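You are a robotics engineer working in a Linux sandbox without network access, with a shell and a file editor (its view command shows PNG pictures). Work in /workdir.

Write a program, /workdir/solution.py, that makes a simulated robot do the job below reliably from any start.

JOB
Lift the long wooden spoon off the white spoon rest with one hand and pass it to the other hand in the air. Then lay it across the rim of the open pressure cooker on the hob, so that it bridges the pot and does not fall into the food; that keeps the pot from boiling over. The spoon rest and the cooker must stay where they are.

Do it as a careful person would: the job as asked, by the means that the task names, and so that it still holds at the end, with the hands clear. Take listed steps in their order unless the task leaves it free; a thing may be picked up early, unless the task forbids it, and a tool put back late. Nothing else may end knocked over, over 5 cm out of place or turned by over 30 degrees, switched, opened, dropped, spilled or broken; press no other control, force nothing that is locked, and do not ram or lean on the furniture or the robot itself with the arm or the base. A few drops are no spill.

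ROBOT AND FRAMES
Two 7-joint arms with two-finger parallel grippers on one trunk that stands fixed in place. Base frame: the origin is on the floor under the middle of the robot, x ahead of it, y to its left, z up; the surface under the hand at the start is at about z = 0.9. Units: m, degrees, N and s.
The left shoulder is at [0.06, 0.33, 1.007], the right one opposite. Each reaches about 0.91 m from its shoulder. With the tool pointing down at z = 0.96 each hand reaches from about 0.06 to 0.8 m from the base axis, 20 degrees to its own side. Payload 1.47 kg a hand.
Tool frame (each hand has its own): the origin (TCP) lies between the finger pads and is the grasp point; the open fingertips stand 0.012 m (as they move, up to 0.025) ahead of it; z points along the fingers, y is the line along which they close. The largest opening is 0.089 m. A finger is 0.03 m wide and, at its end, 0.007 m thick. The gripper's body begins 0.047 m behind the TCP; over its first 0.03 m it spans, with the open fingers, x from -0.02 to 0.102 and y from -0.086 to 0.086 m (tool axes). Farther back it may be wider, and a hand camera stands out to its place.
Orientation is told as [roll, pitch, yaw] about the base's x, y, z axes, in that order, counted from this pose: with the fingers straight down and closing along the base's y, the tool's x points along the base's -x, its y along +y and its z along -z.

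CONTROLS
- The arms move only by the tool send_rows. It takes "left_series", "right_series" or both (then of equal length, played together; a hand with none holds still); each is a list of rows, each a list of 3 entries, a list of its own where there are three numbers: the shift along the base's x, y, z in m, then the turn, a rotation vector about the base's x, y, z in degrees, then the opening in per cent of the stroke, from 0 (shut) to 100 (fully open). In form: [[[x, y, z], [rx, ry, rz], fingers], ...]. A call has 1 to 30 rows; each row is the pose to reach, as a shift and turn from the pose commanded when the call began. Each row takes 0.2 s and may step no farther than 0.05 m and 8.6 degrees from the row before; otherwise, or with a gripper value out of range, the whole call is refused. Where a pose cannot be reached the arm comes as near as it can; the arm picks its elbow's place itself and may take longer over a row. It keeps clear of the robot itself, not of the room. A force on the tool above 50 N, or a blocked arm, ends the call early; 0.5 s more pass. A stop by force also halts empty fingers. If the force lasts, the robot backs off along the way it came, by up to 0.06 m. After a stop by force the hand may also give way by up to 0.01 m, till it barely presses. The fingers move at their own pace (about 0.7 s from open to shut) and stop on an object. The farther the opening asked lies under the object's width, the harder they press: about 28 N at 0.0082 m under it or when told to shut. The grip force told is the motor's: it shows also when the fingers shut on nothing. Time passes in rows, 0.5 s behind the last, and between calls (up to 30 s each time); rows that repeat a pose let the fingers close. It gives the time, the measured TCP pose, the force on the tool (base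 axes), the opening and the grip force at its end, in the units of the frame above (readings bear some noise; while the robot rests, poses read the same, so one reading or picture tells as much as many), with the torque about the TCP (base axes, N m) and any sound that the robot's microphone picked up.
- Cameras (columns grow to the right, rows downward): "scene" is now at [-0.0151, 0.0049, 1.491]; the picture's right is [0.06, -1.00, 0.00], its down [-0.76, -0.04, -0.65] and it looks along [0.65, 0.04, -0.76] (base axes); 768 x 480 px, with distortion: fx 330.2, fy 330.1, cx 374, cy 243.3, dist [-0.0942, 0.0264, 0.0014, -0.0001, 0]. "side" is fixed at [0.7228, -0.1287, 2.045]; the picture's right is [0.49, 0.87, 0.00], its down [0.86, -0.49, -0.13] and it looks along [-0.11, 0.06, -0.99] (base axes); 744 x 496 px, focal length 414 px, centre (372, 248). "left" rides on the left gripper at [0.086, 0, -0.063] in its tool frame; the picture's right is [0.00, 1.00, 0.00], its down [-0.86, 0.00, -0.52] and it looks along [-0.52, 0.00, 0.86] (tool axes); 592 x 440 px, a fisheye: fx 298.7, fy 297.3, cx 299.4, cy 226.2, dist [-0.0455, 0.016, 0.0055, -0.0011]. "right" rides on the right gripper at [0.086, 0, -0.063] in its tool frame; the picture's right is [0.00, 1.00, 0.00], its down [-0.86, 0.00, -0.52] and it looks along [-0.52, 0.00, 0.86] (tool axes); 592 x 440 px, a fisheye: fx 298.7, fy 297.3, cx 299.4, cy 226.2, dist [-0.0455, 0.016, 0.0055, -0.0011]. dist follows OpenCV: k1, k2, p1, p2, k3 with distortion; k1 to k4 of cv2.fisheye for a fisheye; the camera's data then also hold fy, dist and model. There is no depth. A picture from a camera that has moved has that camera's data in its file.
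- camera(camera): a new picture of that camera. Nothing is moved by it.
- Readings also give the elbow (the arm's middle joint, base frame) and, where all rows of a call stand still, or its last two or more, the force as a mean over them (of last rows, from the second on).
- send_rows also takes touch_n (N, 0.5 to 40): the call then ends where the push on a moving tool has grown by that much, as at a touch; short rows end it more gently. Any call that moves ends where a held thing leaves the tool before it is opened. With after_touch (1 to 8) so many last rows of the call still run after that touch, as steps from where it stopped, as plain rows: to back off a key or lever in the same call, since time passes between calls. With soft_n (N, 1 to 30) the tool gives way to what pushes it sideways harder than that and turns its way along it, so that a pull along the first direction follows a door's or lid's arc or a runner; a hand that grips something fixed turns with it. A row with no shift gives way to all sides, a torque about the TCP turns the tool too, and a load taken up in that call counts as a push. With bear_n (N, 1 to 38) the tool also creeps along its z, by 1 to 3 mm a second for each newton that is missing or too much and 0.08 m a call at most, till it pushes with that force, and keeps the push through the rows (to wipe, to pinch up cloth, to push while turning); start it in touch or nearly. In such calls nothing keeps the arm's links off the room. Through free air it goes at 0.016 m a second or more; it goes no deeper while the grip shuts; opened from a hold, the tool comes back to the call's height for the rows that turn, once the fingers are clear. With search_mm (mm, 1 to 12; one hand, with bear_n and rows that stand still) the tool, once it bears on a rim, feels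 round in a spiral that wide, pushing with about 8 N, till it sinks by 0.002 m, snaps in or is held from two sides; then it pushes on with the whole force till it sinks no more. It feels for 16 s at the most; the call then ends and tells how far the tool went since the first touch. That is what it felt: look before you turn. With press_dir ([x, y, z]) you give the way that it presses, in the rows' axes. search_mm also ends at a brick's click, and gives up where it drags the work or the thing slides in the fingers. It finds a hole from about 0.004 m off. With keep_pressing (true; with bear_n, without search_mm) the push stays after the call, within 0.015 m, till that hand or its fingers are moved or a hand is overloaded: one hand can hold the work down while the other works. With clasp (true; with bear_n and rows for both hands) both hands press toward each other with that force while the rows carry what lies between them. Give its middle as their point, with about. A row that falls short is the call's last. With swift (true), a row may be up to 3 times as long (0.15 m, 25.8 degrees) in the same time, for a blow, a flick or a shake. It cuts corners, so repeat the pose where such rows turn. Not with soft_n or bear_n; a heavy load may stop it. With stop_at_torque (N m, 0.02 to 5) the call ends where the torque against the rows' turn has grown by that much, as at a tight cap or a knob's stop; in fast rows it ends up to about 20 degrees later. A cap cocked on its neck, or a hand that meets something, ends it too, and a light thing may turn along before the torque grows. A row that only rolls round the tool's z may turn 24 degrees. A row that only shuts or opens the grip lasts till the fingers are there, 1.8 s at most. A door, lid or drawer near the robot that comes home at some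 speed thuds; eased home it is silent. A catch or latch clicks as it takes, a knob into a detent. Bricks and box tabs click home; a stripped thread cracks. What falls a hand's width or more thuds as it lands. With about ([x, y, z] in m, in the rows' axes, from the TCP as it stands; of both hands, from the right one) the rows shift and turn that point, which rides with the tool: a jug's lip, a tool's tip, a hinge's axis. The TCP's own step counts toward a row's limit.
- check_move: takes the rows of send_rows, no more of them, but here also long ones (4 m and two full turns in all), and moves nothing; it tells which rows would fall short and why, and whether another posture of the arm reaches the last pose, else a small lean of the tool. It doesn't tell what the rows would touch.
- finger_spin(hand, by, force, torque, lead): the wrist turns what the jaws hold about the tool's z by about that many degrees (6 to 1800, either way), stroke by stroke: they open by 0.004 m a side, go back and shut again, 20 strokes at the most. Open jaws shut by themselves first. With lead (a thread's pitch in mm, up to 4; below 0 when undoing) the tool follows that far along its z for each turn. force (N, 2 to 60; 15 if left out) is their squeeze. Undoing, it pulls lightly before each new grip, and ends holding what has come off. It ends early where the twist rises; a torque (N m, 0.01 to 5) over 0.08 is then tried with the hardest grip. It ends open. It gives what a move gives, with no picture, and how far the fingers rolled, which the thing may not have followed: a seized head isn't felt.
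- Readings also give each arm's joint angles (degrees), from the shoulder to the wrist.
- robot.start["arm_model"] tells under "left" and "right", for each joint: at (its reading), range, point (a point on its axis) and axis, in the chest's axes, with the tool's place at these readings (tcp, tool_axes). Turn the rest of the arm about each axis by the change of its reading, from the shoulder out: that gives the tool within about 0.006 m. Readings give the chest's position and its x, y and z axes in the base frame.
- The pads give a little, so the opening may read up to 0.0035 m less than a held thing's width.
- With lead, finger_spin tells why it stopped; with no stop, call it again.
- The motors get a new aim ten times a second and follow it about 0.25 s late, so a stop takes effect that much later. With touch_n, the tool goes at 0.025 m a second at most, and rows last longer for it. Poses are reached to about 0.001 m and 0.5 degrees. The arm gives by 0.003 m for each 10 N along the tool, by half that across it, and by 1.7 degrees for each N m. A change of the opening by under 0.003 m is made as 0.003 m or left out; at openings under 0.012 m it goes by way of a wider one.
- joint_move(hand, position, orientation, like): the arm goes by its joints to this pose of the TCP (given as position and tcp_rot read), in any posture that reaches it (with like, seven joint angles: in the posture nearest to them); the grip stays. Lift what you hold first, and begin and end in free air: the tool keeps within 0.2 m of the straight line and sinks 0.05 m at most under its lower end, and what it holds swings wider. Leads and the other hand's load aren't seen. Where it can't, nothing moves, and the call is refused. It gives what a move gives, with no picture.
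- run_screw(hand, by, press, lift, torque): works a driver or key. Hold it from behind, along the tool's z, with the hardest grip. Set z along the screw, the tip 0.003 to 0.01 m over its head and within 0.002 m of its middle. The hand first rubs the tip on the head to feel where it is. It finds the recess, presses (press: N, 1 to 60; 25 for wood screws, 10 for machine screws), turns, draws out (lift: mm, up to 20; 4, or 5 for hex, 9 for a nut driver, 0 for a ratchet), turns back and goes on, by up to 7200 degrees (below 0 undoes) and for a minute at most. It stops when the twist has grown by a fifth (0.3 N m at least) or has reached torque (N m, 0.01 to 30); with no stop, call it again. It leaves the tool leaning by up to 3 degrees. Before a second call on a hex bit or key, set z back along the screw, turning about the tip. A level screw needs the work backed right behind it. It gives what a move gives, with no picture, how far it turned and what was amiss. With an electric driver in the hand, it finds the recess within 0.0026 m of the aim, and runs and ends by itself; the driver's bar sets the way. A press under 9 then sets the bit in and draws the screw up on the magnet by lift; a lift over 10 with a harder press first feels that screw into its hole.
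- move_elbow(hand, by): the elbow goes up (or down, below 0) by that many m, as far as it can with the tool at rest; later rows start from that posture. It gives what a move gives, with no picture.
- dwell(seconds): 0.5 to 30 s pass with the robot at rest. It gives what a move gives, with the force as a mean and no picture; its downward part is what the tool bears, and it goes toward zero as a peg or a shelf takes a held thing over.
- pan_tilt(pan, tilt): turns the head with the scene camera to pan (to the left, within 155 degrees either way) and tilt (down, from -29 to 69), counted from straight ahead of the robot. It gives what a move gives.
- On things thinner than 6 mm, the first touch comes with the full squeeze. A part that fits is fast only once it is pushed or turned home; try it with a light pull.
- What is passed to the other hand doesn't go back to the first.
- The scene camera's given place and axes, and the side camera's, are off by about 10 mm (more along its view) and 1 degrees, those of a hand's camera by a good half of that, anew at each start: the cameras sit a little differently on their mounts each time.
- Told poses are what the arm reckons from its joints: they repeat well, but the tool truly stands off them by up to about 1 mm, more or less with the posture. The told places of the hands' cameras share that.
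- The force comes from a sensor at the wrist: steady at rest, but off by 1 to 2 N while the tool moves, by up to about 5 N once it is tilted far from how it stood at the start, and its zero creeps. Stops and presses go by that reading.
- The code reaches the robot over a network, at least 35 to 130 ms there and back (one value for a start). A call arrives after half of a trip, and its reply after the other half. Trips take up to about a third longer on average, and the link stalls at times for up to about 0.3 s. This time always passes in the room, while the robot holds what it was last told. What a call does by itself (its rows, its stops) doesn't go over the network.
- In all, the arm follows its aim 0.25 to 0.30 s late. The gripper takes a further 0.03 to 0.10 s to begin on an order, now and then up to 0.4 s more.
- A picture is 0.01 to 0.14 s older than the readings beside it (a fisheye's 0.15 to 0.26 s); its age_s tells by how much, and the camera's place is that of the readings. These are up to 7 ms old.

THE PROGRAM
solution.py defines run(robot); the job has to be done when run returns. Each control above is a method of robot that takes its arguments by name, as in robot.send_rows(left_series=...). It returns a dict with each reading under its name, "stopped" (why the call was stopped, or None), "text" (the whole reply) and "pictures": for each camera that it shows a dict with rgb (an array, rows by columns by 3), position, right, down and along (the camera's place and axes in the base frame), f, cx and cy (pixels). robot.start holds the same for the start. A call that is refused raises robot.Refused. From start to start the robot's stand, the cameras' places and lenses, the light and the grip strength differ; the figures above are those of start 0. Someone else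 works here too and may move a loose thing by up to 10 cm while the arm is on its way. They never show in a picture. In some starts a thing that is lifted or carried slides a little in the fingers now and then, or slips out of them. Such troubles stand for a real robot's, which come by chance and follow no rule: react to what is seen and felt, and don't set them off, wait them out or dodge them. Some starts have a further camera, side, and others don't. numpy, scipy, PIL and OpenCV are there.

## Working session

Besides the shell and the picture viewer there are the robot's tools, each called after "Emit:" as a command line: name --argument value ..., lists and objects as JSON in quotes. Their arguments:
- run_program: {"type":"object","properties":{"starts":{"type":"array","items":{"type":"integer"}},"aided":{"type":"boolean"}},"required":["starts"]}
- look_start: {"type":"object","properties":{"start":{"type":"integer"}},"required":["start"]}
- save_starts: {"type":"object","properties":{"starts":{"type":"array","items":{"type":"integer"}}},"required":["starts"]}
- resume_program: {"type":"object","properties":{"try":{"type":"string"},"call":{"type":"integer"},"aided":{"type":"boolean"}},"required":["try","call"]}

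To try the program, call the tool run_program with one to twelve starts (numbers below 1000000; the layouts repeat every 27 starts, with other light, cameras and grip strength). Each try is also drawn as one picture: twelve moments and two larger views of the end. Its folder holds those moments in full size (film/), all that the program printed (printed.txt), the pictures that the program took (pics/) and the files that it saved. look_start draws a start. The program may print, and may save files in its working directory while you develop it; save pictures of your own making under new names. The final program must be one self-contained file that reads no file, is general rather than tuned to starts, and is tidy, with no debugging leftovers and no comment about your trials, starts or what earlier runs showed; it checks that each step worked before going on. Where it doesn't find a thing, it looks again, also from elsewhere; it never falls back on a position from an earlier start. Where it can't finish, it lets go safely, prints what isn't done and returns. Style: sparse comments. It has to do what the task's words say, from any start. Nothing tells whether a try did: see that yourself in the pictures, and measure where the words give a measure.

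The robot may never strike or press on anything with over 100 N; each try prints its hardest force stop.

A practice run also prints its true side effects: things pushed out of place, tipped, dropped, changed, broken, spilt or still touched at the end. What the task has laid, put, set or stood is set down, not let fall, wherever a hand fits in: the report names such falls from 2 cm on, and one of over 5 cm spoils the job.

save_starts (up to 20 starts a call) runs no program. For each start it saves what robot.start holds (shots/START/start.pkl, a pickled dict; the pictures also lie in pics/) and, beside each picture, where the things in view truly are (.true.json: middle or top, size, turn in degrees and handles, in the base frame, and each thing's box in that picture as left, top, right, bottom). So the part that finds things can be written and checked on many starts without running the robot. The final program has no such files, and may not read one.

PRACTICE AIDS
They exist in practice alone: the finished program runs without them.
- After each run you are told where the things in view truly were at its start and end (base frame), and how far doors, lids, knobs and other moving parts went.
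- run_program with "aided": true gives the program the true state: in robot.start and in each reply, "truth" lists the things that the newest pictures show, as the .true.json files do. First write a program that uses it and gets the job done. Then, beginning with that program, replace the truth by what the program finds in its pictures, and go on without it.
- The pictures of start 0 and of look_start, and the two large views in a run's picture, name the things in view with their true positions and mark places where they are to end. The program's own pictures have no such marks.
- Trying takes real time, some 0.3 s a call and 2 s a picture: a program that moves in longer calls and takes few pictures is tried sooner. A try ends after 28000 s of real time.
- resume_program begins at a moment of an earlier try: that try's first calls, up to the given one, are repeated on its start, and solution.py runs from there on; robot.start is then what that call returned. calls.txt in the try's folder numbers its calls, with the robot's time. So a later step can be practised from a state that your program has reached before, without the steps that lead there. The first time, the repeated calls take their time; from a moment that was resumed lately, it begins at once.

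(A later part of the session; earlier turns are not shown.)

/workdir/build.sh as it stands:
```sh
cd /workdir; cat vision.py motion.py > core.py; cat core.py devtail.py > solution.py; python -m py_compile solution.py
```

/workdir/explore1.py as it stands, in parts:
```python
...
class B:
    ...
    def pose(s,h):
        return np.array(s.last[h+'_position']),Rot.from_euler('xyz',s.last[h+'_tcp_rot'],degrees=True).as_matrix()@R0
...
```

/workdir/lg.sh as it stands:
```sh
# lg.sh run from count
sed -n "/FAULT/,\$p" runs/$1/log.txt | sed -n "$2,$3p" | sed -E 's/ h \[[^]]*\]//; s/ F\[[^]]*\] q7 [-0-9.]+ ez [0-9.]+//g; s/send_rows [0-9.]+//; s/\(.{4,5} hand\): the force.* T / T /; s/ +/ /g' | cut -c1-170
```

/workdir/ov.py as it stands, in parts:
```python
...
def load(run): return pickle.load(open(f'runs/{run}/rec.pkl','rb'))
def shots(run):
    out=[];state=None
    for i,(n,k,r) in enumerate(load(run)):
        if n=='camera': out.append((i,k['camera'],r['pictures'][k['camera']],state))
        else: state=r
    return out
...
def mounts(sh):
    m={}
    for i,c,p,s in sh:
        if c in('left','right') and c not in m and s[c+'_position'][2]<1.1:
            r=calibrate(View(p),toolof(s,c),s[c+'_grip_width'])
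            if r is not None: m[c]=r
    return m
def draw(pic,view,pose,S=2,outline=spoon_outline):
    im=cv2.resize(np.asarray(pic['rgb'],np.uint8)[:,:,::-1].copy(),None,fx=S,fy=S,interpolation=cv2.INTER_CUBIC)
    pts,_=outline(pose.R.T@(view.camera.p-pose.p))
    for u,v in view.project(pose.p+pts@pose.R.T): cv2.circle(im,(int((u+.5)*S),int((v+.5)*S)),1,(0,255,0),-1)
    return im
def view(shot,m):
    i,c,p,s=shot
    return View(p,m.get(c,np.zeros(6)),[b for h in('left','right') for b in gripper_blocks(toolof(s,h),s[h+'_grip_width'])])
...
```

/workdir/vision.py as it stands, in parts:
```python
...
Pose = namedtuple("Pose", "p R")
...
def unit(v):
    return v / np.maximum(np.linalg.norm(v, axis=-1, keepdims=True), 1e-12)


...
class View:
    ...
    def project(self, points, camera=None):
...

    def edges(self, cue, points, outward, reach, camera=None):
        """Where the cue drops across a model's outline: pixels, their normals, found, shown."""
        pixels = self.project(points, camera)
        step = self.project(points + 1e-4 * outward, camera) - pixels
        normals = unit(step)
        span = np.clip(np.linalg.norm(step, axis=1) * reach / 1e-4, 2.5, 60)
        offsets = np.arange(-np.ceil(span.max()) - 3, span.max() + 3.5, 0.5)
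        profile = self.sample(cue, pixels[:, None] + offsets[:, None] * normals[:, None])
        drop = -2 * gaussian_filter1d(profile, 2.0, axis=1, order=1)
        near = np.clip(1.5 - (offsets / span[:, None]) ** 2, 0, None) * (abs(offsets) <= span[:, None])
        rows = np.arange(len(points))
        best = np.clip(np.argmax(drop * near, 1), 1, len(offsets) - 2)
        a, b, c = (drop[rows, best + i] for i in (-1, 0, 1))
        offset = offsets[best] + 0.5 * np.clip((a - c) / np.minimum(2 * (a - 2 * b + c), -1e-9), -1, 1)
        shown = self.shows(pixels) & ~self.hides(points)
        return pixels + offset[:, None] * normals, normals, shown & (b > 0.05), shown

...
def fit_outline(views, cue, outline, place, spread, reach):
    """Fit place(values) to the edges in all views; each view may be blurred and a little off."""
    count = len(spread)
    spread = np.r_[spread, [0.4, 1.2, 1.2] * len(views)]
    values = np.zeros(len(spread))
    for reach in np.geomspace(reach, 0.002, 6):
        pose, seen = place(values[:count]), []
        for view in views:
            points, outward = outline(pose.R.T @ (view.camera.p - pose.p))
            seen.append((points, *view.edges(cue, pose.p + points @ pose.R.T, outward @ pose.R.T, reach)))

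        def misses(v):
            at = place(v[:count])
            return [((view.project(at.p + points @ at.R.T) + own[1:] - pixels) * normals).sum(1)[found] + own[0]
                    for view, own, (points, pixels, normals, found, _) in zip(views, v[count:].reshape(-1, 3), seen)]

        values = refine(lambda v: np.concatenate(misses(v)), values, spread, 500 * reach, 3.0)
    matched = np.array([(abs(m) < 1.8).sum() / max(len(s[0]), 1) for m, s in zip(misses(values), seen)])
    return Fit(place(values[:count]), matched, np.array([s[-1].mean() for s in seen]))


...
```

```bash
cd /workdir; sed -n 318,362p core.py; cat t_find.py
```

```text
def spoon_stencil(azimuth):
    x, y = np.tensordot(turn(UP * np.radians(azimuth))[:2, :2].T, np.mgrid[-44:45, -44:45] * CELL, 1)
    width = np.interp(x + SPOON_LENGTH / 2, *(SPOON_SECTIONS[1:-1, :2].T / 1000))
    outside = np.maximum(abs(y) - width, abs(x) - SPOON_LENGTH / 2)
    return stencil((outside < 0) / np.sqrt(width), (outside > 0.005) & (outside < 0.018))


def find_spoon(view):
    """The best fit of the spoon anywhere in a picture, or None."""
    azimuths = range(0, 360, 5)
    stencils = [spoon_stencil(a) for a in azimuths]
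    heights = COUNTER_Z + 0.012 + np.linspace(0, RIM_OVER_COUNTER, 4)
    places = [place for z in heights for place in best_places(view, "wood", z, stencils, 2)]
    beyond_ends = np.array([[-0.008], [-0.016], [-0.03], [SPOON_LENGTH + 0.01]])
    best, bar = None, 0.7
    for flip, roll, (middle, index) in product((0, 180), (0, 45, -45, 180, 90, -90, 135, -135), places):
        guess = level_spoon(middle, azimuths[index] + flip, np.radians(roll))
        fit = fit_spoon([view], guess, [0.03, 0.03, 0.02, 0.2, 0.15, 0.2], 0.02)
        merit = fit.quality - 0.5 * view.sample("wood", view.project(along(fit.pose, beyond_ends))).mean()
        if fit.matched[0] > 0.6 and merit > bar:
            best, bar = fit, merit + 0.02
            if merit > 0.93:
                break
    return best


def find_rim(view, z):
    """The middle of the cooker's rim anywhere in a picture, or None."""
    radius = np.hypot(*np.mgrid[-32:33, -32:33]) * CELL / RIM_RADIUS
    disc = stencil(radius < 1, (radius > 1.05) & (radius < 1.3))
    fits = [fit_rim([view], middle, [0.03, 0.03, 0.01], 0.02) for middle, _ in best_places(view, "yellow", z, [disc], 6)]
    best = max(fits, key=lambda f: f.matched[0], default=None)
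    return best.pose.p if best and best.matched[0] > 0.6 else None


# ---------------------------------------------------------------- geometry of grasps

def tool_axes(facing, lean):
    """The camera's side faces that way; with a lean (degrees) the fingers point that way too."""
    y = unit(np.cross(facing, UP))
    return np.column_stack([facing, y, np.cross(facing, y)]) @ turn([0, np.radians(lean), 0])


from ov import *
import glob,time,os
from multiprocessing import Pool
def one(run):
    cv2.setNumThreads(1)
    sh=shots(run);m=mounts(sh);L=open(f'runs/{run}/log.txt').read().split('\n');out=[]
    ins=[int(l.split()[0])+1 for l in L if 'go_over<inspect' in l]
    sel=[s for s in sh if (s[1]=='scene' and s[0]>4) or s[0] in ins][:4]
    for s in sel:
        t=[t for t in s[3].get('truth',[]) if t['name']=='wooden spoon']
        if not t: continue
        t0=time.time();f=find_spoon(view(s,m))
        out.append(f"{s[1][0]}:"+('None' if f is None else f"{1000*np.linalg.norm(along(f.pose,.153)-t[0]['centre']):.0f}/{f.quality:.2f}")+(f"({time.time()-t0:.0f}s)" if time.time()-t0>2.5 else ''))
    return run[1:3]+'.'+run[9:]+' '+' '.join(out)
runs=[os.path.basename(r) for r in sorted(glob.glob('runs/00[79]_*')+glob.glob('runs/01[0-3]_*'))]
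with Pool(4) as p: print(' | '.join(p.map(one,runs)))
```

```bash
cd /workdir; sh build.sh; sh lg.sh 013_start0 1 40
```

```text
FAULT drop
31 lay<work l [0.6321, 0.0636, 1.2201] [0.1, -35.2, -52.1] r [0.7933, -0.1522, 1.0847] [0.6, 38.0, -145.9] w 0.0353 0.0 T [0.798, -0.149, 1.042] -147.0 0 [0.866, -0.105, 
32 withdraw<work r [0.7933, -0.1522, 1.0847] [0.6, 38.0, -145.9] w 0.0353 0.036 T [0.798, -0.149, 1.042] -147.0 0 [0.866, -0.105, 1.041]
33 withdraw<work r [0.7826, -0.1581, 1.0997] [0.6, 38.0, -145.9] w 0.0353 0.036 T [0.798, -0.149, 1.042] -147.0 0 [0.866, -0.105, 1.041]
34 withdraw<work l [0.3792, 0.4203, 1.1998] [0.1, 0.1, -89.9] r [0.3799, -0.4206, 1.2005] [0.1, 10.0, -119.8] w 0.0353 0.036 T [0.798, -0.149, 1.042] -147.0 0 [0.866, -0.
 search<pick find_spoon end [ 1.0767 -0.1136 0.9252] mid [ 0.9611 -0.2135 0.9165] rpy [ 9.1 3.3 -139.2] [1.] [1.] q 1.00
36 go_over<inspect r [0.824, -0.2316, 1.1243] [0.0, 35.2, -172.7] w 0.0353 0.036 T [0.798, -0.149, 1.042] -147.0 0 [0.866, -0.105, 1.041]
 inspect<pick find_spoon end [0.9688 0.0239 0.9231] mid [ 0.8368 -0.0533 0.9181] rpy [-106.4 1.9 -149.7] [0.8] [0.84] q 0.95
38 withdraw<work l [0.3804, 0.4202, 1.1999] [0.1, 0.1, -89.9] r [0.3803, -0.4201, 1.1994] [0.0, 9.9, -120.2] w 0.0353 0.036 T [0.798, -0.149, 1.042] -147.0 0 [0.866, -0.1
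 search<pick find_spoon end [ 1.0761 -0.1116 0.9267] mid [ 0.9612 -0.2121 0.9172] rpy [ 9.2 3.6 -138.8] [1.] [1.] q 1.00
40 go_over<inspect r [0.8139, -0.2324, 1.1263] [0.2, 34.9, -172.4] w 0.0353 0.036 T [0.798, -0.149, 1.042] -147.0 0 [0.866, -0.105, 1.041]
 inspect<pick find_spoon end [ 0.7289 -0.1243 0.9132] mid [ 0.8549 -0.0379 0.9065] rpy [101.9 2.5 34.4] [0.86] [0.95] q 0.91
42 withdraw<work l [0.3802, 0.4203, 1.1999] [0.1, 0.1, -89.9] r [0.38, -0.4182, 1.1981] [0.0, 9.9, -119.8] w 0.0353 0.036 T [0.798, -0.149, 1.042] -147.0 0 [0.866, -0.105
 search<pick find_spoon end [ 1.0784 -0.1128 0.9253] mid [ 0.9636 -0.2135 0.9156] rpy [ 8.3 3.6 -138.8] [1.] [1.] q 1.00
44 go_over<inspect r [0.817, -0.2328, 1.1221] [-0.1, 34.8, -172.7] w 0.0353 0.036 T [0.798, -0.149, 1.042] -147.0 0 [0.866, -0.105, 1.041]
 inspect<pick find_spoon end [ 0.9405 -0.0082 0.9485] mid [ 0.8092 -0.084 0.9282] rpy [ 52.4 7.6 -150. ] [0.68] [0.72] q 0.95
46 go_over<inspect r [0.6778, -0.1261, 1.2241] [0.0, 35.0, -162.2] w 0.0353 0.036 T [0.798, -0.149, 1.042] -147.0 0 [0.866, -0.105, 1.041]
 inspect<pick find_spoon end [ 0.9311 -0.0942 0.9261] mid [ 0.8043 -0.1714 0.9629] rpy [ 5.4 -13.9 -148.7] [0.84] [0.95] q 0.88
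48 withdraw<work l [0.38, 0.42, 1.1998] [0.0, 0.1, -89.8] r [0.3799, -0.4199, 1.2001] [0.1, 10.3, -119.8] w 0.0353 0.036 T [0.798, -0.149, 1.042] -147.0 0 [0.866, -0.105,
 search<pick find_spoon end [ 1.0806 -0.1163 0.9223] mid [ 0.9639 -0.215 0.9148] rpy [ 8. 2.8 -139.8] [0.96] [1.] q 0.96
50 go_over<inspect r [0.8169, -0.2351, 1.1228] [-0.5, 35.2, -173.1] w 0.0353 0.036 T [0.798, -0.149, 1.042] -147.0 0 [0.866, -0.105, 1.041]
 inspect<pick find_spoon end [ 0.7175 -0.1314 0.9126] mid [ 0.846 -0.0482 0.9136] rpy [101.6 -0.4 32.9] [0.84] [0.9] q 0.93
52 withdraw<work l [0.3804, 0.4199, 1.1996] [0.0, 0.1, -89.8] r [0.3798, -0.4191, 1.1991] [0.2, 9.9, -119.7] w 0.0353 0.036 T [0.798, -0.149, 1.042] -147.0 0 [0.866, -0.1
 search<pick find_spoon end [ 1.0785 -0.1144 0.924 ] mid [ 0.9627 -0.214 0.9154] rpy [ 9.5 3.2 -139.3] [0.97] [1.] q 0.97
54 go_over<inspect r [0.8156, -0.2331, 1.1243] [-0.2, 34.7, -172.6] w 0.0353 0.036 T [0.798, -0.149, 1.042] -147.0 0 [0.866, -0.105, 1.041]
 inspect<pick find_spoon end [ 0.7144 -0.1307 0.9063] mid [ 0.8432 -0.0482 0.9125] rpy [99.4 -2.3 32.6] [0.85] [0.9] q 0.95
56 withdraw<work l [0.38, 0.4197, 1.1998] [0.0, 0.1, -89.8] r [0.3802, -0.4192, 1.1985] [0.1, 10.1, -120.3] w 0.0353 0.036 T [0.798, -0.149, 1.042] -147.0 0 [0.866, -0.10
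 search<pick find_spoon end [ 1.0787 -0.1132 0.925 ] mid [ 0.9631 -0.213 0.9158] rpy [ 9.8 3.4 -139.2] [1.] [1.] q 1.00
58 go_over<inspect r [0.8152, -0.2338, 1.1234] [0.0, 35.1, -172.5] w 0.0353 0.036 T [0.798, -0.149, 1.042] -147.0 0 [0.866, -0.105, 1.041]
 inspect<pick find_spoon end [ 0.717 -0.1311 0.9081] mid [ 0.8457 -0.0486 0.9125] rpy [100.1 -1.7 32.7] [0.85] [0.9] q 0.95
60 withdraw<work l [0.38, 0.4202, 1.2001] [0.0, 0.1, -90.3] r [0.3801, -0.4194, 1.1996] [0.0, 9.9, -120.1] w 0.0353 0.036 T [0.798, -0.149, 1.042] -147.0 0 [0.866, -0.105
 search<pick find_spoon end [ 1.0766 -0.1128 0.9257] mid [ 0.9612 -0.2128 0.9168] rpy [ 8.6 3.4 -139.1] [0.99] [1.] q 0.99
62 go_over<inspect r [0.824, -0.2321, 1.1248] [0.2, 35.2, -172.2] w 0.0353 0.036 T [0.798, -0.149, 1.042] -147.0 0 [0.866, -0.105, 1.041]
 inspect<pick find_spoon end [ 0.7356 -0.1206 0.9192] mid [ 0.8598 -0.0329 0.9014] rpy [-77. 6.7 35.2] [0.9] [0.94] q 0.95
64 withdraw<work l [0.3801, 0.4199, 1.2002] [-0.1, 0.0, -89.8] r [0.3799, -0.4183, 1.1997] [-0.1, 9.7, -120.3] w 0.0353 0.036 T [0.798, -0.149, 1.042] -147.0 0 [0.866, -0
 search<pick find_spoon end [ 1.0783 -0.1153 0.9236] mid [ 0.9611 -0.2134 0.9163] rpy [ 9.6 2.7 -140.1] [0.97] [1.] q 0.97
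66 go_over<inspect r [0.8243, -0.2311, 1.1246] [0.3, 35.1, -172.2] w 0.0353 0.036 T [0.798, -0.149, 1.042] -147.0 0 [0.866, -0.105, 1.041]
 inspect<pick find_spoon end [ 0.7397 -0.12 0.921 ] mid [ 0.8632 -0.032 0.9008] rpy [-77.9 7.6 35.5] [0.9] [0.96] q 0.93
68 withdraw<work l [0.3802, 0.42, 1.2001] [-0.1, 0.0, -89.8] r [0.3795, -0.4201, 1.1992] [0.0, 10.4, -119.9] w 0.0353 0.036 T [0.798, -0.149, 1.042] -147.0 0 [0.866, -0.1
 search<pick find_spoon end [ 1.0802 -0.1165 0.9222] mid [ 0.9632 -0.2148 0.9149] rpy [ 9.4 2.7 -140. ] [0.96] [1.] q 0.96
```

View /workdir/start0/pics/000_scene.png

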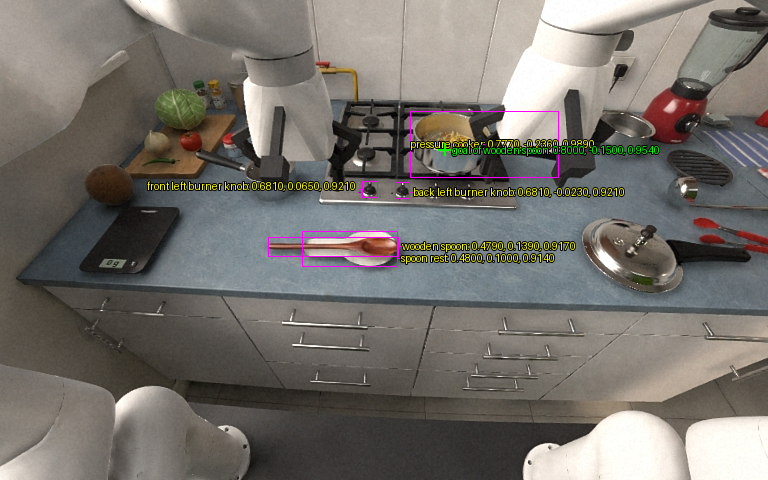

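Emit:
run_program --starts '[100003,250117,431290,777001,900055,999998]'

```text
start 100003: the program ran to its end; ended at 61 s after 44 calls; force stops 0; side effects: none; picture: runs/014_start100003/film.png
truly, at the start (base frame, m): wooden spoon middle [0.429, 0.139, 0.917], turned -90.0 degrees; pressure cooker middle [0.727, -0.236, 0.989], turned -105.0 degrees; spoon rest middle [0.43, 0.1, 0.914], turned -90.0 degrees; front left burner knob middle [0.631, 0.065, 0.921], turned to 0.0 degrees (shut 0.0, open 165.0); back left burner knob middle [0.631, -0.023, 0.921], turned to 0.0 degrees (shut 0.0, open 165.0); top pan unit pan drawer middle [0.538, 0.15, 0.78], slid to 0.0 (shut 0.0, open 0.475); milk pan middle [0.675, 0.41, 0.949], turned 82.0 degrees; front right burner knob middle [0.631, -0.199, 0.921], turned to 0.0 degrees (shut 0.0, open 165.0)
truly, at the end (base frame, m): wooden spoon middle [0.752, -0.15, 1.042], turned -145.0 degrees; pressure cooker middle [0.727, -0.236, 0.989], turned -105.0 degrees; whistle weight middle [0.45, -0.57, 0.973], turned -90.0 degrees; kitchen scale tare button middle [0.354, 0.595, 0.919], slid to -0.0 (shut 0.0, open 0.002); pressure cooker lid middle [0.45, -0.656, 0.938], turned -90.0 degrees; kitchen scale middle [0.44, 0.65, 0.909], turned -90.0 degrees; milk pan middle [0.675, 0.41, 0.949], turned 82.0 degrees; front right burner knob middle [0.631, -0.199, 0.921], turned to 0.0 degrees (shut 0.0, open 165.0); spoon rest middle [0.43, 0.1, 0.914], turned -90.0 degrees
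truly, parts that move: front left burner knob turns from 0 (shut) to 165 (open) degrees: 0 at the start, 0 to 0 on the way, 0 at the end; back left burner knob turns from 0 (shut) to 165 (open) degrees: 0 at the start, 0 to 0 on the way, 0 at the end; top pan unit pan drawer slides from 0 (shut) to 475 (open) mm: 0 at the start, 0 to 0 on the way, 0 at the end; front right burner knob turns from 0 (shut) to 165 (open) degrees: 0 at the start, 0 to 0 on the way, 0 at the end; kitchen scale tare button slides from 0 (shut) to 2 (open) mm: -0 at the start, -0 to -0 on the way, -0 at the end; back right burner knob turns from 0 (shut) to 165 (open) degrees: 0 at the start, 0 to 0 on the way, 0 at the end; top drawer unit drawer slides from 0 (shut) to 475 (open) mm: 0 at the start, 0 to 0 on the way, 0 at the end; store unit drawer slides from 0 (shut) to 475 (open) mm: 0 at the start, 0 to 0 on the way, 0 at the end
Done: the spoon was passed from hand to hand and bridges the cooker.

start 250117: the program ran to its end; ended at 60 s after 44 calls; force stops 0; side effects: none; picture: runs/014_start250117/film.png
truly, at the start (base frame, m): wooden spoon middle [0.379, 0.139, 0.917], turned -90.0 degrees; pressure cooker middle [0.677, -0.236, 0.989], turned -105.0 degrees; spoon rest middle [0.38, 0.1, 0.914], turned -90.0 degrees; front right burner knob middle [0.581, -0.199, 0.921], turned to 0.0 degrees (shut 0.0, open 165.0); back right burner knob middle [0.581, -0.111, 0.921], turned to 0.0 degrees (shut 0.0, open 165.0); back left burner knob middle [0.581, -0.023, 0.921], turned to 0.0 degrees (shut 0.0, open 165.0)
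truly, at the end (base frame, m): wooden spoon middle [0.7, -0.149, 1.042], turned -144.0 degrees; pressure cooker middle [0.677, -0.236, 0.989], turned -105.0 degrees; whistle weight middle [0.4, -0.57, 0.973], turned -90.0 degrees; pressure cooker lid middle [0.4, -0.656, 0.938], turned -90.0 degrees; kitchen scale tare button middle [0.304, 0.595, 0.919], slid to -0.0 (shut 0.0, open 0.002); milk pan middle [0.625, 0.41, 0.949], turned 82.0 degrees; kitchen scale middle [0.39, 0.65, 0.909], turned -90.0 degrees; front right burner knob middle [0.581, -0.199, 0.921], turned to 0.0 degrees (shut 0.0, open 165.0); top drawer unit drawer middle [0.487, -0.35, 0.78], slid to 0.0 (shut 0.0, open 0.475); spoon rest middle [0.38, 0.1, 0.914], turned -90.0 degrees
truly, parts that move: front right burner knob turns from 0 (shut) to 165 (open) degrees: 0 at the start, 0 to 0 on the way, 0 at the end; back right burner knob turns from 0 (shut) to 165 (open) degrees: 0 at the start, 0 to 0 on the way, 0 at the end; back left burner knob turns from 0 (shut) to 165 (open) degrees: 0 at the start, 0 to 0 on the way, 0 at the end; kitchen scale tare button slides from 0 (shut) to 2 (open) mm: -0 at the start, -0 to -0 on the way, -0 at the end; top drawer unit drawer slides from 0 (shut) to 475 (open) mm: 0 at the start, 0 to 0 on the way, 0 at the end; front left burner knob turns from 0 (shut) to 165 (open) degrees: 0 at the start, 0 to 0 on the way, 0 at the end; top pan unit pan drawer slides from 0 (shut) to 475 (open) mm: 0 at the start, 0 to 0 on the way, 0 at the end; store unit drawer slides from 0 (shut) to 475 (open) mm: 0 at the start, 0 to 0 on the way, 0 at the end
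Done: the spoon was passed from hand to hand and bridges the cooker.

start 431290: the program ran to its end; ended at 61 s after 44 calls; force stops 0; side effects: none; picture: runs/014_start431290/film.png
truly, at the start (base frame, m): wooden spoon middle [0.379, 0.139, 0.917], turned -90.0 degrees; pressure cooker middle [0.677, -0.236, 0.989], turned -105.0 degrees; spoon rest middle [0.38, 0.1, 0.914], turned -90.0 degrees; front left burner knob middle [0.581, 0.065, 0.921], turned to 0.0 degrees (shut 0.0, open 165.0); front right burner knob middle [0.581, -0.199, 0.921], turned to 0.0 degrees (shut 0.0, open 165.0); back right burner knob middle [0.581, -0.111, 0.921], turned to 0.0 degrees (shut 0.0, open 165.0); back left burner knob middle [0.581, -0.023, 0.921], turned to 0.0 degrees (shut 0.0, open 165.0); milk pan middle [0.625, 0.41, 0.949], turned 82.0 degrees; top pan unit pan drawer middle [0.488, 0.15, 0.78], slid to 0.0 (shut 0.0, open 0.475)
truly, at the end (base frame, m): wooden spoon middle [0.703, -0.148, 1.042], turned -144.0 degrees; pressure cooker middle [0.677, -0.236, 0.989], turned -105.0 degrees; whistle weight middle [0.4, -0.57, 0.973], turned -90.0 degrees; pressure cooker lid middle [0.4, -0.656, 0.938], turned -90.0 degrees; kitchen scale tare button middle [0.304, 0.595, 0.919], slid to -0.0 (shut 0.0, open 0.002); milk pan middle [0.625, 0.41, 0.949], turned 82.0 degrees; kitchen scale middle [0.39, 0.65, 0.909], turned -90.0 degrees; front right burner knob middle [0.581, -0.199, 0.921], turned to 0.0 degrees (shut 0.0, open 165.0); top drawer unit drawer middle [0.488, -0.35, 0.78], slid to 0.0 (shut 0.0, open 0.475); spoon rest middle [0.38, 0.1, 0.914], turned -90.0 degrees
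truly, parts that move: front left burner knob turns from 0 (shut) to 165 (open) degrees: 0 at the start, 0 to 0 on the way, 0 at the end; front right burner knob turns from 0 (shut) to 165 (open) degrees: 0 at the start, 0 to 0 on the way, 0 at the end; back right burner knob turns from 0 (shut) to 165 (open) degrees: 0 at the start, 0 to 0 on the way, 0 at the end; back left burner knob turns from 0 (shut) to 165 (open) degrees: 0 at the start, 0 to 0 on the way, 0 at the end; top pan unit pan drawer slides from 0 (shut) to 475 (open) mm: 0 at the start, 0 to 0 on the way, 0 at the end; kitchen scale tare button slides from 0 (shut) to 2 (open) mm: -0 at the start, -0 to -0 on the way, -0 at the end; top drawer unit drawer slides from 0 (shut) to 475 (open) mm: 0 at the start, 0 to 0 on the way, 0 at the end; store unit drawer slides from 0 (shut) to 475 (open) mm: 0 at the start, 0 to 0 on the way, 0 at the end
Done: the spoon was passed from hand to hand and bridges the cooker.

start 777001: the program ran to its end; ended at 185 s after 113 calls; force stops 0; side effects: none; picture: runs/014_start777001/film.png
truly, at the start (base frame, m): wooden spoon middle [0.429, 0.139, 0.917], turned -90.0 degrees; pressure cooker middle [0.727, -0.236, 0.989], turned -105.0 degrees; spoon rest middle [0.43, 0.1, 0.914], turned -90.0 degrees; front left burner knob middle [0.631, 0.065, 0.921], turned to 0.0 degrees (shut 0.0, open 165.0); back right burner knob middle [0.631, -0.111, 0.921], turned to 0.0 degrees (shut 0.0, open 165.0); front right burner knob middle [0.631, -0.199, 0.921], turned to 0.0 degrees (shut 0.0, open 165.0); back left burner knob middle [0.631, -0.023, 0.921], turned to 0.0 degrees (shut 0.0, open 165.0); top pan unit pan drawer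 middle [0.538, 0.15, 0.78], slid to 0.0 (shut 0.0, open 0.475)
truly, at the end (base frame, m): wooden spoon middle [0.753, -0.149, 1.042], turned -145.0 degrees; pressure cooker middle [0.727, -0.236, 0.989], turned -105.0 degrees; whistle weight middle [0.45, -0.57, 0.973], turned -90.0 degrees; kitchen scale tare button middle [0.354, 0.595, 0.919], slid to -0.0 (shut 0.0, open 0.002); pressure cooker lid middle [0.45, -0.656, 0.938], turned -90.0 degrees; kitchen scale middle [0.44, 0.65, 0.909], turned -90.0 degrees; milk pan middle [0.675, 0.41, 0.949], turned 82.0 degrees; front right burner knob middle [0.631, -0.199, 0.921], turned to 0.0 degrees (shut 0.0, open 165.0); spoon rest middle [0.43, 0.1, 0.914], turned -90.0 degrees
truly, parts that move: front left burner knob turns from 0 (shut) to 165 (open) degrees: 0 at the start, 0 to 0 on the way, 0 at the end; back right burner knob turns from 0 (shut) to 165 (open) degrees: 0 at the start, 0 to 0 on the way, 0 at the end; front right burner knob turns from 0 (shut) to 165 (open) degrees: 0 at the start, 0 to 0 on the way, 0 at the end; back left burner knob turns from 0 (shut) to 165 (open) degrees: 0 at the start, 0 to 0 on the way, 0 at the end; top pan unit pan drawer slides from 0 (shut) to 475 (open) mm: 0 at the start, 0 to 0 on the way, 0 at the end; kitchen scale tare button slides from 0 (shut) to 2 (open) mm: -0 at the start, -0 to -0 on the way, -0 at the end; top drawer unit drawer slides from 0 (shut) to 475 (open) mm: 0 at the start, 0 to 0 on the way, 0 at the end; store unit drawer slides from 0 (shut) to 475 (open) mm: 0 at the start, 0 to 0 on the way, 0 at the end
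Trying again: the cooker's rim is not seen.
Trying again: the cooker's rim is not seen.
Trying again: the cooker's rim is not seen.
Done: the spoon was passed from hand to hand and bridges the cooker.

start 900055: the program ran to its end; ended at 62 s after 44 calls; force stops 0; side effects: none; picture: runs/014_start900055/film.png
truly, at the start (base frame, m): wooden spoon middle [0.379, 0.139, 0.917], turned -90.0 degrees; pressure cooker middle [0.677, -0.236, 0.989], turned -105.0 degrees; spoon rest middle [0.38, 0.1, 0.914], turned -90.0 degrees; front right burner knob middle [0.581, -0.199, 0.921], turned to 0.0 degrees (shut 0.0, open 165.0); back right burner knob middle [0.581, -0.111, 0.921], turned to 0.0 degrees (shut 0.0, open 165.0); front left burner knob middle [0.581, 0.065, 0.921], turned to 0.0 degrees (shut 0.0, open 165.0); back left burner knob middle [0.581, -0.023, 0.921], turned to 0.0 degrees (shut 0.0, open 165.0)
truly, at the end (base frame, m): wooden spoon middle [0.7, -0.15, 1.042], turned -144.0 degrees; pressure cooker middle [0.677, -0.236, 0.989], turned -105.0 degrees; whistle weight middle [0.4, -0.57, 0.973], turned -90.0 degrees; pressure cooker lid middle [0.4, -0.656, 0.938], turned -90.0 degrees; milk pan middle [0.625, 0.41, 0.949], turned 82.0 degrees; kitchen scale middle [0.39, 0.65, 0.909], turned -90.0 degrees; front right burner knob middle [0.581, -0.199, 0.921], turned to 0.0 degrees (shut 0.0, open 165.0); top drawer unit drawer middle [0.488, -0.35, 0.78], slid to 0.0 (shut 0.0, open 0.475); spoon rest middle [0.38, 0.1, 0.914], turned -90.0 degrees
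truly, parts that move: front right burner knob turns from 0 (shut) to 165 (open) degrees: 0 at the start, 0 to 0 on the way, 0 at the end; back right burner knob turns from 0 (shut) to 165 (open) degrees: 0 at the start, 0 to 0 on the way, 0 at the end; front left burner knob turns from 0 (shut) to 165 (open) degrees: 0 at the start, 0 to 0 on the way, 0 at the end; back left burner knob turns from 0 (shut) to 165 (open) degrees: 0 at the start, 0 to 0 on the way, 0 at the end; kitchen scale tare button slides from 0 (shut) to 2 (open) mm: -0 at the start, -0 to -0 on the way, -0 at the end; top drawer unit drawer slides from 0 (shut) to 475 (open) mm: 0 at the start, 0 to 0 on the way, 0 at the end; top pan unit pan drawer slides from 0 (shut) to 475 (open) mm: 0 at the start, 0 to 0 on the way, 0 at the end; store unit drawer slides from 0 (shut) to 475 (open) mm: 0 at the start, 0 to 0 on the way, 0 at the end
Done: the spoon was passed from hand to hand and bridges the cooker.

start 999998: the program ran to its end; ended at 64 s after 44 calls; force stops 0; side effects: none; picture: runs/014_start999998/film.png
truly, at the start (base frame, m): wooden spoon middle [0.429, 0.139, 0.917], turned -90.0 degrees; pressure cooker middle [0.727, -0.236, 0.989], turned -105.0 degrees; spoon rest middle [0.43, 0.1, 0.914], turned -90.0 degrees; front left burner knob middle [0.631, 0.065, 0.921], turned to 0.0 degrees (shut 0.0, open 165.0); back left burner knob middle [0.631, -0.023, 0.921], turned to 0.0 degrees (shut 0.0, open 165.0)
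truly, at the end (base frame, m): wooden spoon middle [0.75, -0.148, 1.042], turned -145.0 degrees; pressure cooker middle [0.727, -0.236, 0.989], turned -105.0 degrees; whistle weight middle [0.45, -0.57, 0.973], turned -90.0 degrees; kitchen scale tare button middle [0.354, 0.595, 0.919], slid to -0.0 (shut 0.0, open 0.002); pressure cooker lid middle [0.45, -0.656, 0.938], turned -90.0 degrees; kitchen scale middle [0.44, 0.65, 0.909], turned -90.0 degrees; milk pan middle [0.675, 0.41, 0.949], turned 82.0 degrees; front right burner knob middle [0.631, -0.199, 0.921], turned to 0.0 degrees (shut 0.0, open 165.0); spoon rest middle [0.43, 0.1, 0.914], turned -90.0 degrees
truly, parts that move: front left burner knob turns from 0 (shut) to 165 (open) degrees: 0 at the start, 0 to 0 on the way, 0 at the end; back left burner knob turns from 0 (shut) to 165 (open) degrees: 0 at the start, 0 to 0 on the way, 0 at the end; kitchen scale tare button slides from 0 (shut) to 2 (open) mm: -0 at the start, -0 to -0 on the way, -0 at the end; front right burner knob turns from 0 (shut) to 165 (open) degrees: 0 at the start, 0 to 0 on the way, 0 at the end; back right burner knob turns from 0 (shut) to 165 (open) degrees: 0 at the start, 0 to 0 on the way, 0 at the end; top pan unit pan drawer slides from 0 (shut) to 475 (open) mm: 0 at the start, 0 to 0 on the way, 0 at the end; top drawer unit drawer slides from 0 (shut) to 475 (open) mm: 0 at the start, 0 to 0 on the way, 0 at the end; store unit drawer slides from 0 (shut) to 475 (open) mm: 0 at the start, 0 to 0 on the way, 0 at the end
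Done: the spoon was passed from hand to hand and bridges the cooker.
```

```bash
cd /workdir; grep -E "rim|calibrate" runs/014_start777001/log.txt | cut -c1-170; for r in runs/014_*; do echo $r; grep -E "fit_rim" $r/log.txt | cut -c1-170 | head -3; python -c "
import pickle;r=pickle.load(open('$r/rec.pkl','rb'));print(list(r[0][2]['pictures']))"; done; ls runs/014_start777001/pics
```

```text
      search<survey find_rim [ 0.7607 -0.1382  1.0458]
      survey<work calibrate [-0.0023  0.0009  0.0004  0.0013 -0.0045  0.0001  0.0854]
      survey<work calibrate [ 0.0094  0.0033 -0.004   0.0006 -0.0016 -0.0121 -0.1078]
      survey<work find_rim [ 0.7498 -0.1509  1.0397]
      watch_cooker<lay fit_rim [ 0.7506 -0.1487  1.0376] [0.32 0.7 ] [0.92 0.75] q 0.61
      watch_cooker<lay fit_rim [ 0.751  -0.1482  1.0366] [0.42 0.65] [0.84 0.68] q 0.70
      lay<work rim_gaps [-0.0006 -0.0005]
      watch_cooker<lay fit_rim [ 0.7507 -0.1489  1.0398] [0.11 0.76] [1.   0.88] q 0.46
      watch_cooker<lay find_rim [ 0.751  -0.1491  1.042 ]
      watch_cooker<lay fit_rim [ 0.751  -0.1489  1.0421] [0.07 0.76] [1.   0.89] q 0.44
      watch_cooker<lay find_rim [ 0.7449 -0.145   1.0345]
      watch_cooker<lay fit_rim [ 0.7509 -0.149   1.0414] [0.08 0.76] [1.   0.89] q 0.44
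      watch_cooker<lay fit_rim [ 0.7516 -0.1487  1.0375] [0.28 0.71] [0.92 0.76] q 0.59
      watch_cooker<lay fit_rim [ 0.7512 -0.1486  1.0367] [0.37 0.67] [0.87 0.71] q 0.66
      lay<work rim_gaps [-0.0002 -0.0007]
      watch_cooker<lay fit_rim [ 0.7506 -0.1484  1.0386] [0.16 0.77] [1.   0.88] q 0.49
      watch_cooker<lay find_rim [ 0.7505 -0.1492  1.0412]
      watch_cooker<lay fit_rim [ 0.7503 -0.1493  1.0413] [0.12 0.77] [1.   0.89] q 0.47
      watch_cooker<lay find_rim [ 0.7447 -0.1449  1.0346]
      watch_cooker<lay fit_rim [ 0.7503 -0.1491  1.0406] [0.12 0.77] [1.   0.89] q 0.47
      watch_cooker<lay fit_rim [ 0.7514 -0.149   1.0375] [0.25 0.72] [0.92 0.77] q 0.57
      watch_cooker<lay fit_rim [ 0.7514 -0.1485  1.0367] [0.42 0.67] [0.87 0.72] q 0.69
      lay<work rim_gaps [-0.0008  0.0004]
      watch_cooker<lay fit_rim [ 0.7505 -0.1496  1.0392] [0.09 0.77] [1.   0.88] q 0.46
      watch_cooker<lay find_rim [ 0.7508 -0.1499  1.0414]
      watch_cooker<lay fit_rim [ 0.7507 -0.15    1.0417] [0.09 0.77] [1.   0.89] q 0.45
      watch_cooker<lay find_rim [ 0.7444 -0.145   1.0347]
      watch_cooker<lay fit_rim [ 0.7506 -0.1499  1.041 ] [0.09 0.77] [1.   0.89] q 0.45
      watch_cooker<lay fit_rim [ 0.7514 -0.1488  1.0377] [0.28 0.71] [0.92 0.76] q 0.59
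      watch_cooker<lay fit_rim [ 0.7514 -0.1488  1.0368] [0.28 0.68] [0.86 0.72] q 0.61
      lay<work rim_gaps [-0.0011 -0.001 ]
      watch_cooker<lay fit_rim [ 0.7498 -0.1488  1.037 ] [0.47 0.77] [1.   0.88] q 0.65
      lay<work rim_gaps [-0.005  -0.0019]
runs/014_start100003
      watch_cooker<lay fit_rim [ 0.7512 -0.1519  1.0355] [0.89 0.68] [0.92 0.74] q 0.95
      watch_cooker<lay fit_rim [ 0.7508 -0.1512  1.0332] [0.68 0.67] [0.84 0.72] q 0.86
      watch_cooker<lay fit_rim [ 0.7491 -0.1508  1.0343] [0.8  0.74] [1.   0.87] q 0.83
['scene', 'right', 'left', 'side']
runs/014_start250117
      watch_cooker<lay fit_rim [ 0.6999 -0.1487  1.035 ] [0.87 0.69] [0.92 0.73] q 0.94
      watch_cooker<lay fit_rim [ 0.6996 -0.1486  1.0346] [0.68 0.65] [0.85 0.69] q 0.86
      watch_cooker<lay fit_rim [ 0.7    -0.1478  1.036 ] [0.72 0.76] [1.   0.88] q 0.79
['scene', 'right', 'left', 'side']
runs/014_start431290
      watch_cooker<lay fit_rim [ 0.6993 -0.1492  1.0357] [0.88 0.72] [0.91 0.76] q 0.96
      watch_cooker<lay fit_rim [ 0.6996 -0.1483  1.0347] [0.64 0.67] [0.85 0.72] q 0.84
      watch_cooker<lay fit_rim [ 0.6969 -0.1487  1.0362] [0.79 0.78] [1.   0.89] q 0.83
['scene', 'right', 'left', 'side']
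runs/014_start777001
      watch_cooker<lay fit_rim [ 0.7506 -0.1487  1.0376] [0.32 0.7 ] [0.92 0.75] q 0.61
      watch_cooker<lay fit_rim [ 0.751  -0.1482  1.0366] [0.42 0.65] [0.84 0.68] q 0.70
      watch_cooker<lay fit_rim [ 0.7507 -0.1489  1.0398] [0.11 0.76] [1.   0.88] q 0.46
['scene', 'right', 'left', 'side']
runs/014_start900055
      watch_cooker<lay fit_rim [ 0.7009 -0.1489  1.0354] [0.78 0.72] [0.92 0.75] q 0.90
      watch_cooker<lay fit_rim [ 0.7008 -0.1482  1.0341] [0.59 0.67] [0.84 0.74] q 0.79
      watch_cooker<lay fit_rim [ 0.7003 -0.148   1.0353] [0.57 0.74] [1.   0.89] q 0.70
['scene', 'right', 'left', 'side']
runs/014_start999998
      watch_cooker<lay fit_rim [ 0.7496 -0.1494  1.0359] [0.7  0.69] [0.92 0.76] q 0.83
      watch_cooker<lay fit_rim [ 0.7496 -0.149   1.0355] [0.55 0.66] [0.85 0.68] q 0.79
      watch_cooker<lay fit_rim [ 0.7477 -0.1499  1.0355] [0.58 0.76] [1.   0.88] q 0.71
['scene', 'right', 'left', 'side']
000_left.json
000_left.png
000_right.json
000_right.png
000_scene.json
000_scene.png
000_side.json
000_side.png
005_scene.json
005_scene.png
006_scene.json
006_scene.png
008_left.json
008_left.png
009_right.json
009_right.png
012_right.json
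012_right.png
014_left.json
014_left.png
016_left.json
016_left.png
025_left.json
025_left.png
026_right.json
026_right.png
028_right.json
028_right.png
032_right.json
032_right.png
038_left.json
038_left.png
039_right.json
039_right.png
044_left.json
044_left.png
045_right.json
045_right.png
050_left.json
050_left.png
051_right.json
051_right.png
054_scene.json
054_scene.png
057_right.json
057_right.png
060_right.json
060_right.png
068_left.json
068_left.png
069_right.json
069_right.png
073_left.json
073_left.png
074_right.json
074_right.png
080_left.json
080_left.png
081_right.json
081_right.png
083_scene.json
083_scene.png
086_right.json
086_right.png
089_right.json
089_right.png
096_left.json
096_left.png
097_right.json
097_right.png
102_left.json
102_left.png
103_right.json
103_right.png
108_left.json
108_left.png
109_right.json
109_right.png
111_scene.json
111_scene.png
113_right.json
113_right.png
116_right.json
116_right.png
123_left.json
123_left.png
124_right.json
124_right.png
129_left.json
129_left.png
130_right.json
130_right.png
134_left.json
134_left.png
135_right.json
135_right.png
```

```bash
cd /workdir; cat > t_rim.py <<'E'
from ov import *
rows=[]
for run in ('014_start777001','014_start100003'):
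    sh=shots(run);m=mounts(sh)
    s=[x for x in sh if x[1]=='left'][6]
    v=view(s,m);rim=np.array([.75,-.15,1.035])
    u,w=v.project(rim).astype(int)
    im=draw(s[2],v,Pose(rim,np.eye(3)),2,rim_outline)[2*(w-100):2*(w+100),2*(u-120):2*(u+120)]
    c=cv2.resize((v.cues['yellow']/1.3*255).astype(np.uint8),None,fx=2,fy=2)[2*(w-100):2*(w+100),2*(u-120):2*(u+120)]
    rows.append(np.hstack([im,cv2.cvtColor(c,cv2.COLOR_GRAY2BGR)]))
cv2.imwrite('v/rim777.png',np.vstack(rows))
E
python t_rim.py
```

```text
(no output)
```

View /workdir/v/rim777.png

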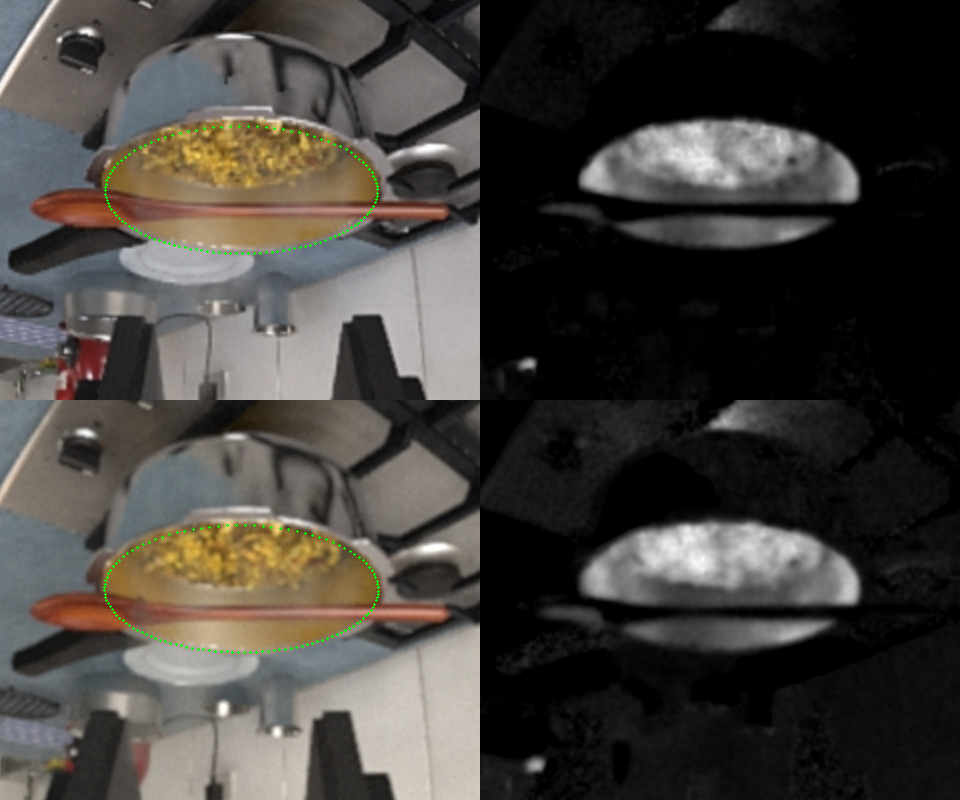

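```bash
cd /workdir; cp core.py core_prev.py
cat > replay.py <<'E'
import sys,pickle,glob,os,importlib,io,contextlib,numpy as np,cv2
from multiprocessing import Pool
M=importlib.import_module(sys.argv[1])
class Diverged(BaseException): pass
class R:
    class Refused(Exception): pass
    def __init__(s,rec): s.rec=rec;s.start=rec[0][2];s.i=0
    def __getattr__(s,name):
        def call(**k):
            s.i+=1
            if s.i>=len(s.rec): raise Diverged('end')
            n,kk,r=s.rec[s.i]
            if n!=name or set(kk)!=set(k) or kk.get('camera')!=k.get('camera'): raise Diverged(f'div{s.i}')
            return r
        return call
out=[]
def wrap(name):
    f=getattr(M,name)
    def g(*a,**k):
        r=f(*a,**k);who=sys._getframe(1).f_code.co_name
        if who not in('find_spoon','find_rim','<listcomp>','fit_held'): out.append((name,who,r))
        return r
    setattr(M,name,g)
for n in('fit_spoon','fit_rim','fit_held','rim_gaps'): wrap(n)
def one(run):
    cv2.setNumThreads(1);out.clear()
    r=R(pickle.load(open(f'runs/{run}/rec.pkl','rb')));b=io.StringIO();e=''
    with contextlib.redirect_stdout(b):
        try: M.run(r)
        except Diverged as d: e=str(d)
    sq=' '.join(f'{100*o.quality:.0f}' for n,w,o in out if n in('fit_spoon','fit_held'))
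    rq=' '.join(f'{100*o.quality:.0f}/{1000*o.pose.p[2]-1035:+.0f}' for n,w,o in out if n=='fit_rim')
    g=' '.join('None' if o is None else str((o*1000).round().astype(int)) for n,w,o in out if n=='rim_gaps')
    return f'{run[1:3]}.{run[9:]:6} S {sq} R {rq} G {g} {e} {b.getvalue()[:4]}'
runs=[os.path.basename(r) for p in sys.argv[2:] for r in sorted(glob.glob('runs/'+p))]
with Pool(4) as p: print('\n'.join(p.map(one,runs)))
E
python - <<'E'
s=open('vision.py').read()
s=s.replace('''def edges(self, cue, points, outward, reach, camera=None):''','''def edges(self, cue, points, outward, reach, camera=None, bias=0.0):''')
s=s.replace('''        normals = unit(step)
        span''','''        pixels, normals = pixels + bias, unit(step)
        span''')
s=s.replace('''        for view in views:
            points, outward = outline(pose.R.T @ (view.camera.p - pose.p))
            seen.append((points, *view.edges(cue, pose.p + points @ pose.R.T, outward @ pose.R.T, reach)))
''','''        for view, own in zip(views, values[count:].reshape(-1, 3)):
            points, outward = outline(pose.R.T @ (view.camera.p - pose.p))
            edges = view.edges(cue, pose.p + points @ pose.R.T, outward @ pose.R.T, reach, bias=own[1:])
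            seen.append((points, *edges))
''')
open('vision.py','w').write(s)
E
sh build.sh; diff core_prev.py core.py; ls runs | cut -c1-3 | uniq -c | tr '\n' ' '; echo; python replay.py core_prev '014_*' '009_*'; echo; python replay.py core '014_*' '009_*'
```

```text
165c165
<     def edges(self, cue, points, outward, reach, camera=None):
---
>     def edges(self, cue, points, outward, reach, camera=None, bias=0.0):
169c169
<         normals = unit(step)
---
>         pixels, normals = pixels + bias, unit(step)
246c246
<         for view in views:
---
>         for view, own in zip(views, values[count:].reshape(-1, 3)):
248c248,249
<             seen.append((points, *view.edges(cue, pose.p + points @ pose.R.T, outward @ pose.R.T, reach)))
---
>             edges = view.edges(cue, pose.p + points @ pose.R.T, outward @ pose.R.T, reach, bias=own[1:])
>             seen.append((points, *edges))
      1 003       6 004       2 005       1 006      12 007      10 008       4 009       6 010       5 011       4 012       3 013       6 014 
14.100003 S 100 94 99 94 84 90 97 R 95/+1 86/-2 83/-1 G [1 4] [-1  1]  Done
14.250117 S 100 97 99 97 94 88 98 R 94/-0 86/-0 79/+1 G [2 2] [-2  0]  Done
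14.431290 S 99 77 100 93 90 85 100 R 96/+1 84/-0 83/+1 G [3 2] [-2  0]  Done
14.777001 S 95 90 100 89 88 85 98 93 80 99 94 90 99 85 95 100 R 62/+3 70/+2 46/+5 44/+7 44/+6 59/+2 66/+2 49/+4 47/+6 47/+6 57/+2 69/+2 46/+4 45/+7 45/+6 59/+3 61/+2 65/+2 G [-1 -1] [ 0 -1] [-1  0] [-1 -1] [-5 -2]  Tryi
14.900055 S 95 92 100 96 94 87 99 R 90/+0 79/-1 70/+0 G [1 1] [-5 -1]  Done
14.999998 S 94 90 100 100 94 85 97 R 83/+1 79/+1 71/+1 G [-1 -1] [-3 -1]  Done
09.11     S 92 R  G  div16 Tryi
09.29     S 99 R  G  div16 Tryi
09.30     S 99 R  G  div16 Tryi
09.31     S 99 R  G  div16 Tryi

14.100003 S 100 94 99 94 84 89 97 R 95/+1 85/-2 83/-1 G [1 4] [-1  1]  Done
14.250117 S 100 97 99 97 94 88 98 R 97/+0 86/-0 80/+1 G [2 2] [-2  0]  Done
14.431290 S 99 80 100 93 89 84 99 R 97/+1 85/-0 83/+1 G [2 2] [-2  0]  Done
14.777001 S 95 89 100 89 88 85 99 R 88/+2 82/+2 85/+2 G [-1 -1] [-5 -2]  Done
14.900055 S 95 92 100 96 93 87 99 R 98/+0 85/-1 82/-0 G [1 1] [-4 -1]  Done
14.999998 S 93 90 100 100 91 85 97 R 95/+1 86/+0 85/+0 G [-1 -1] [-3 -1]  Done
09.11     S 92 R  G  div16 Tryi
09.29     S 98 R  G  div16 Tryi
09.30     S 100 R  G  div16 Tryi
09.31     S 100 R  G  div16 Tryi
```

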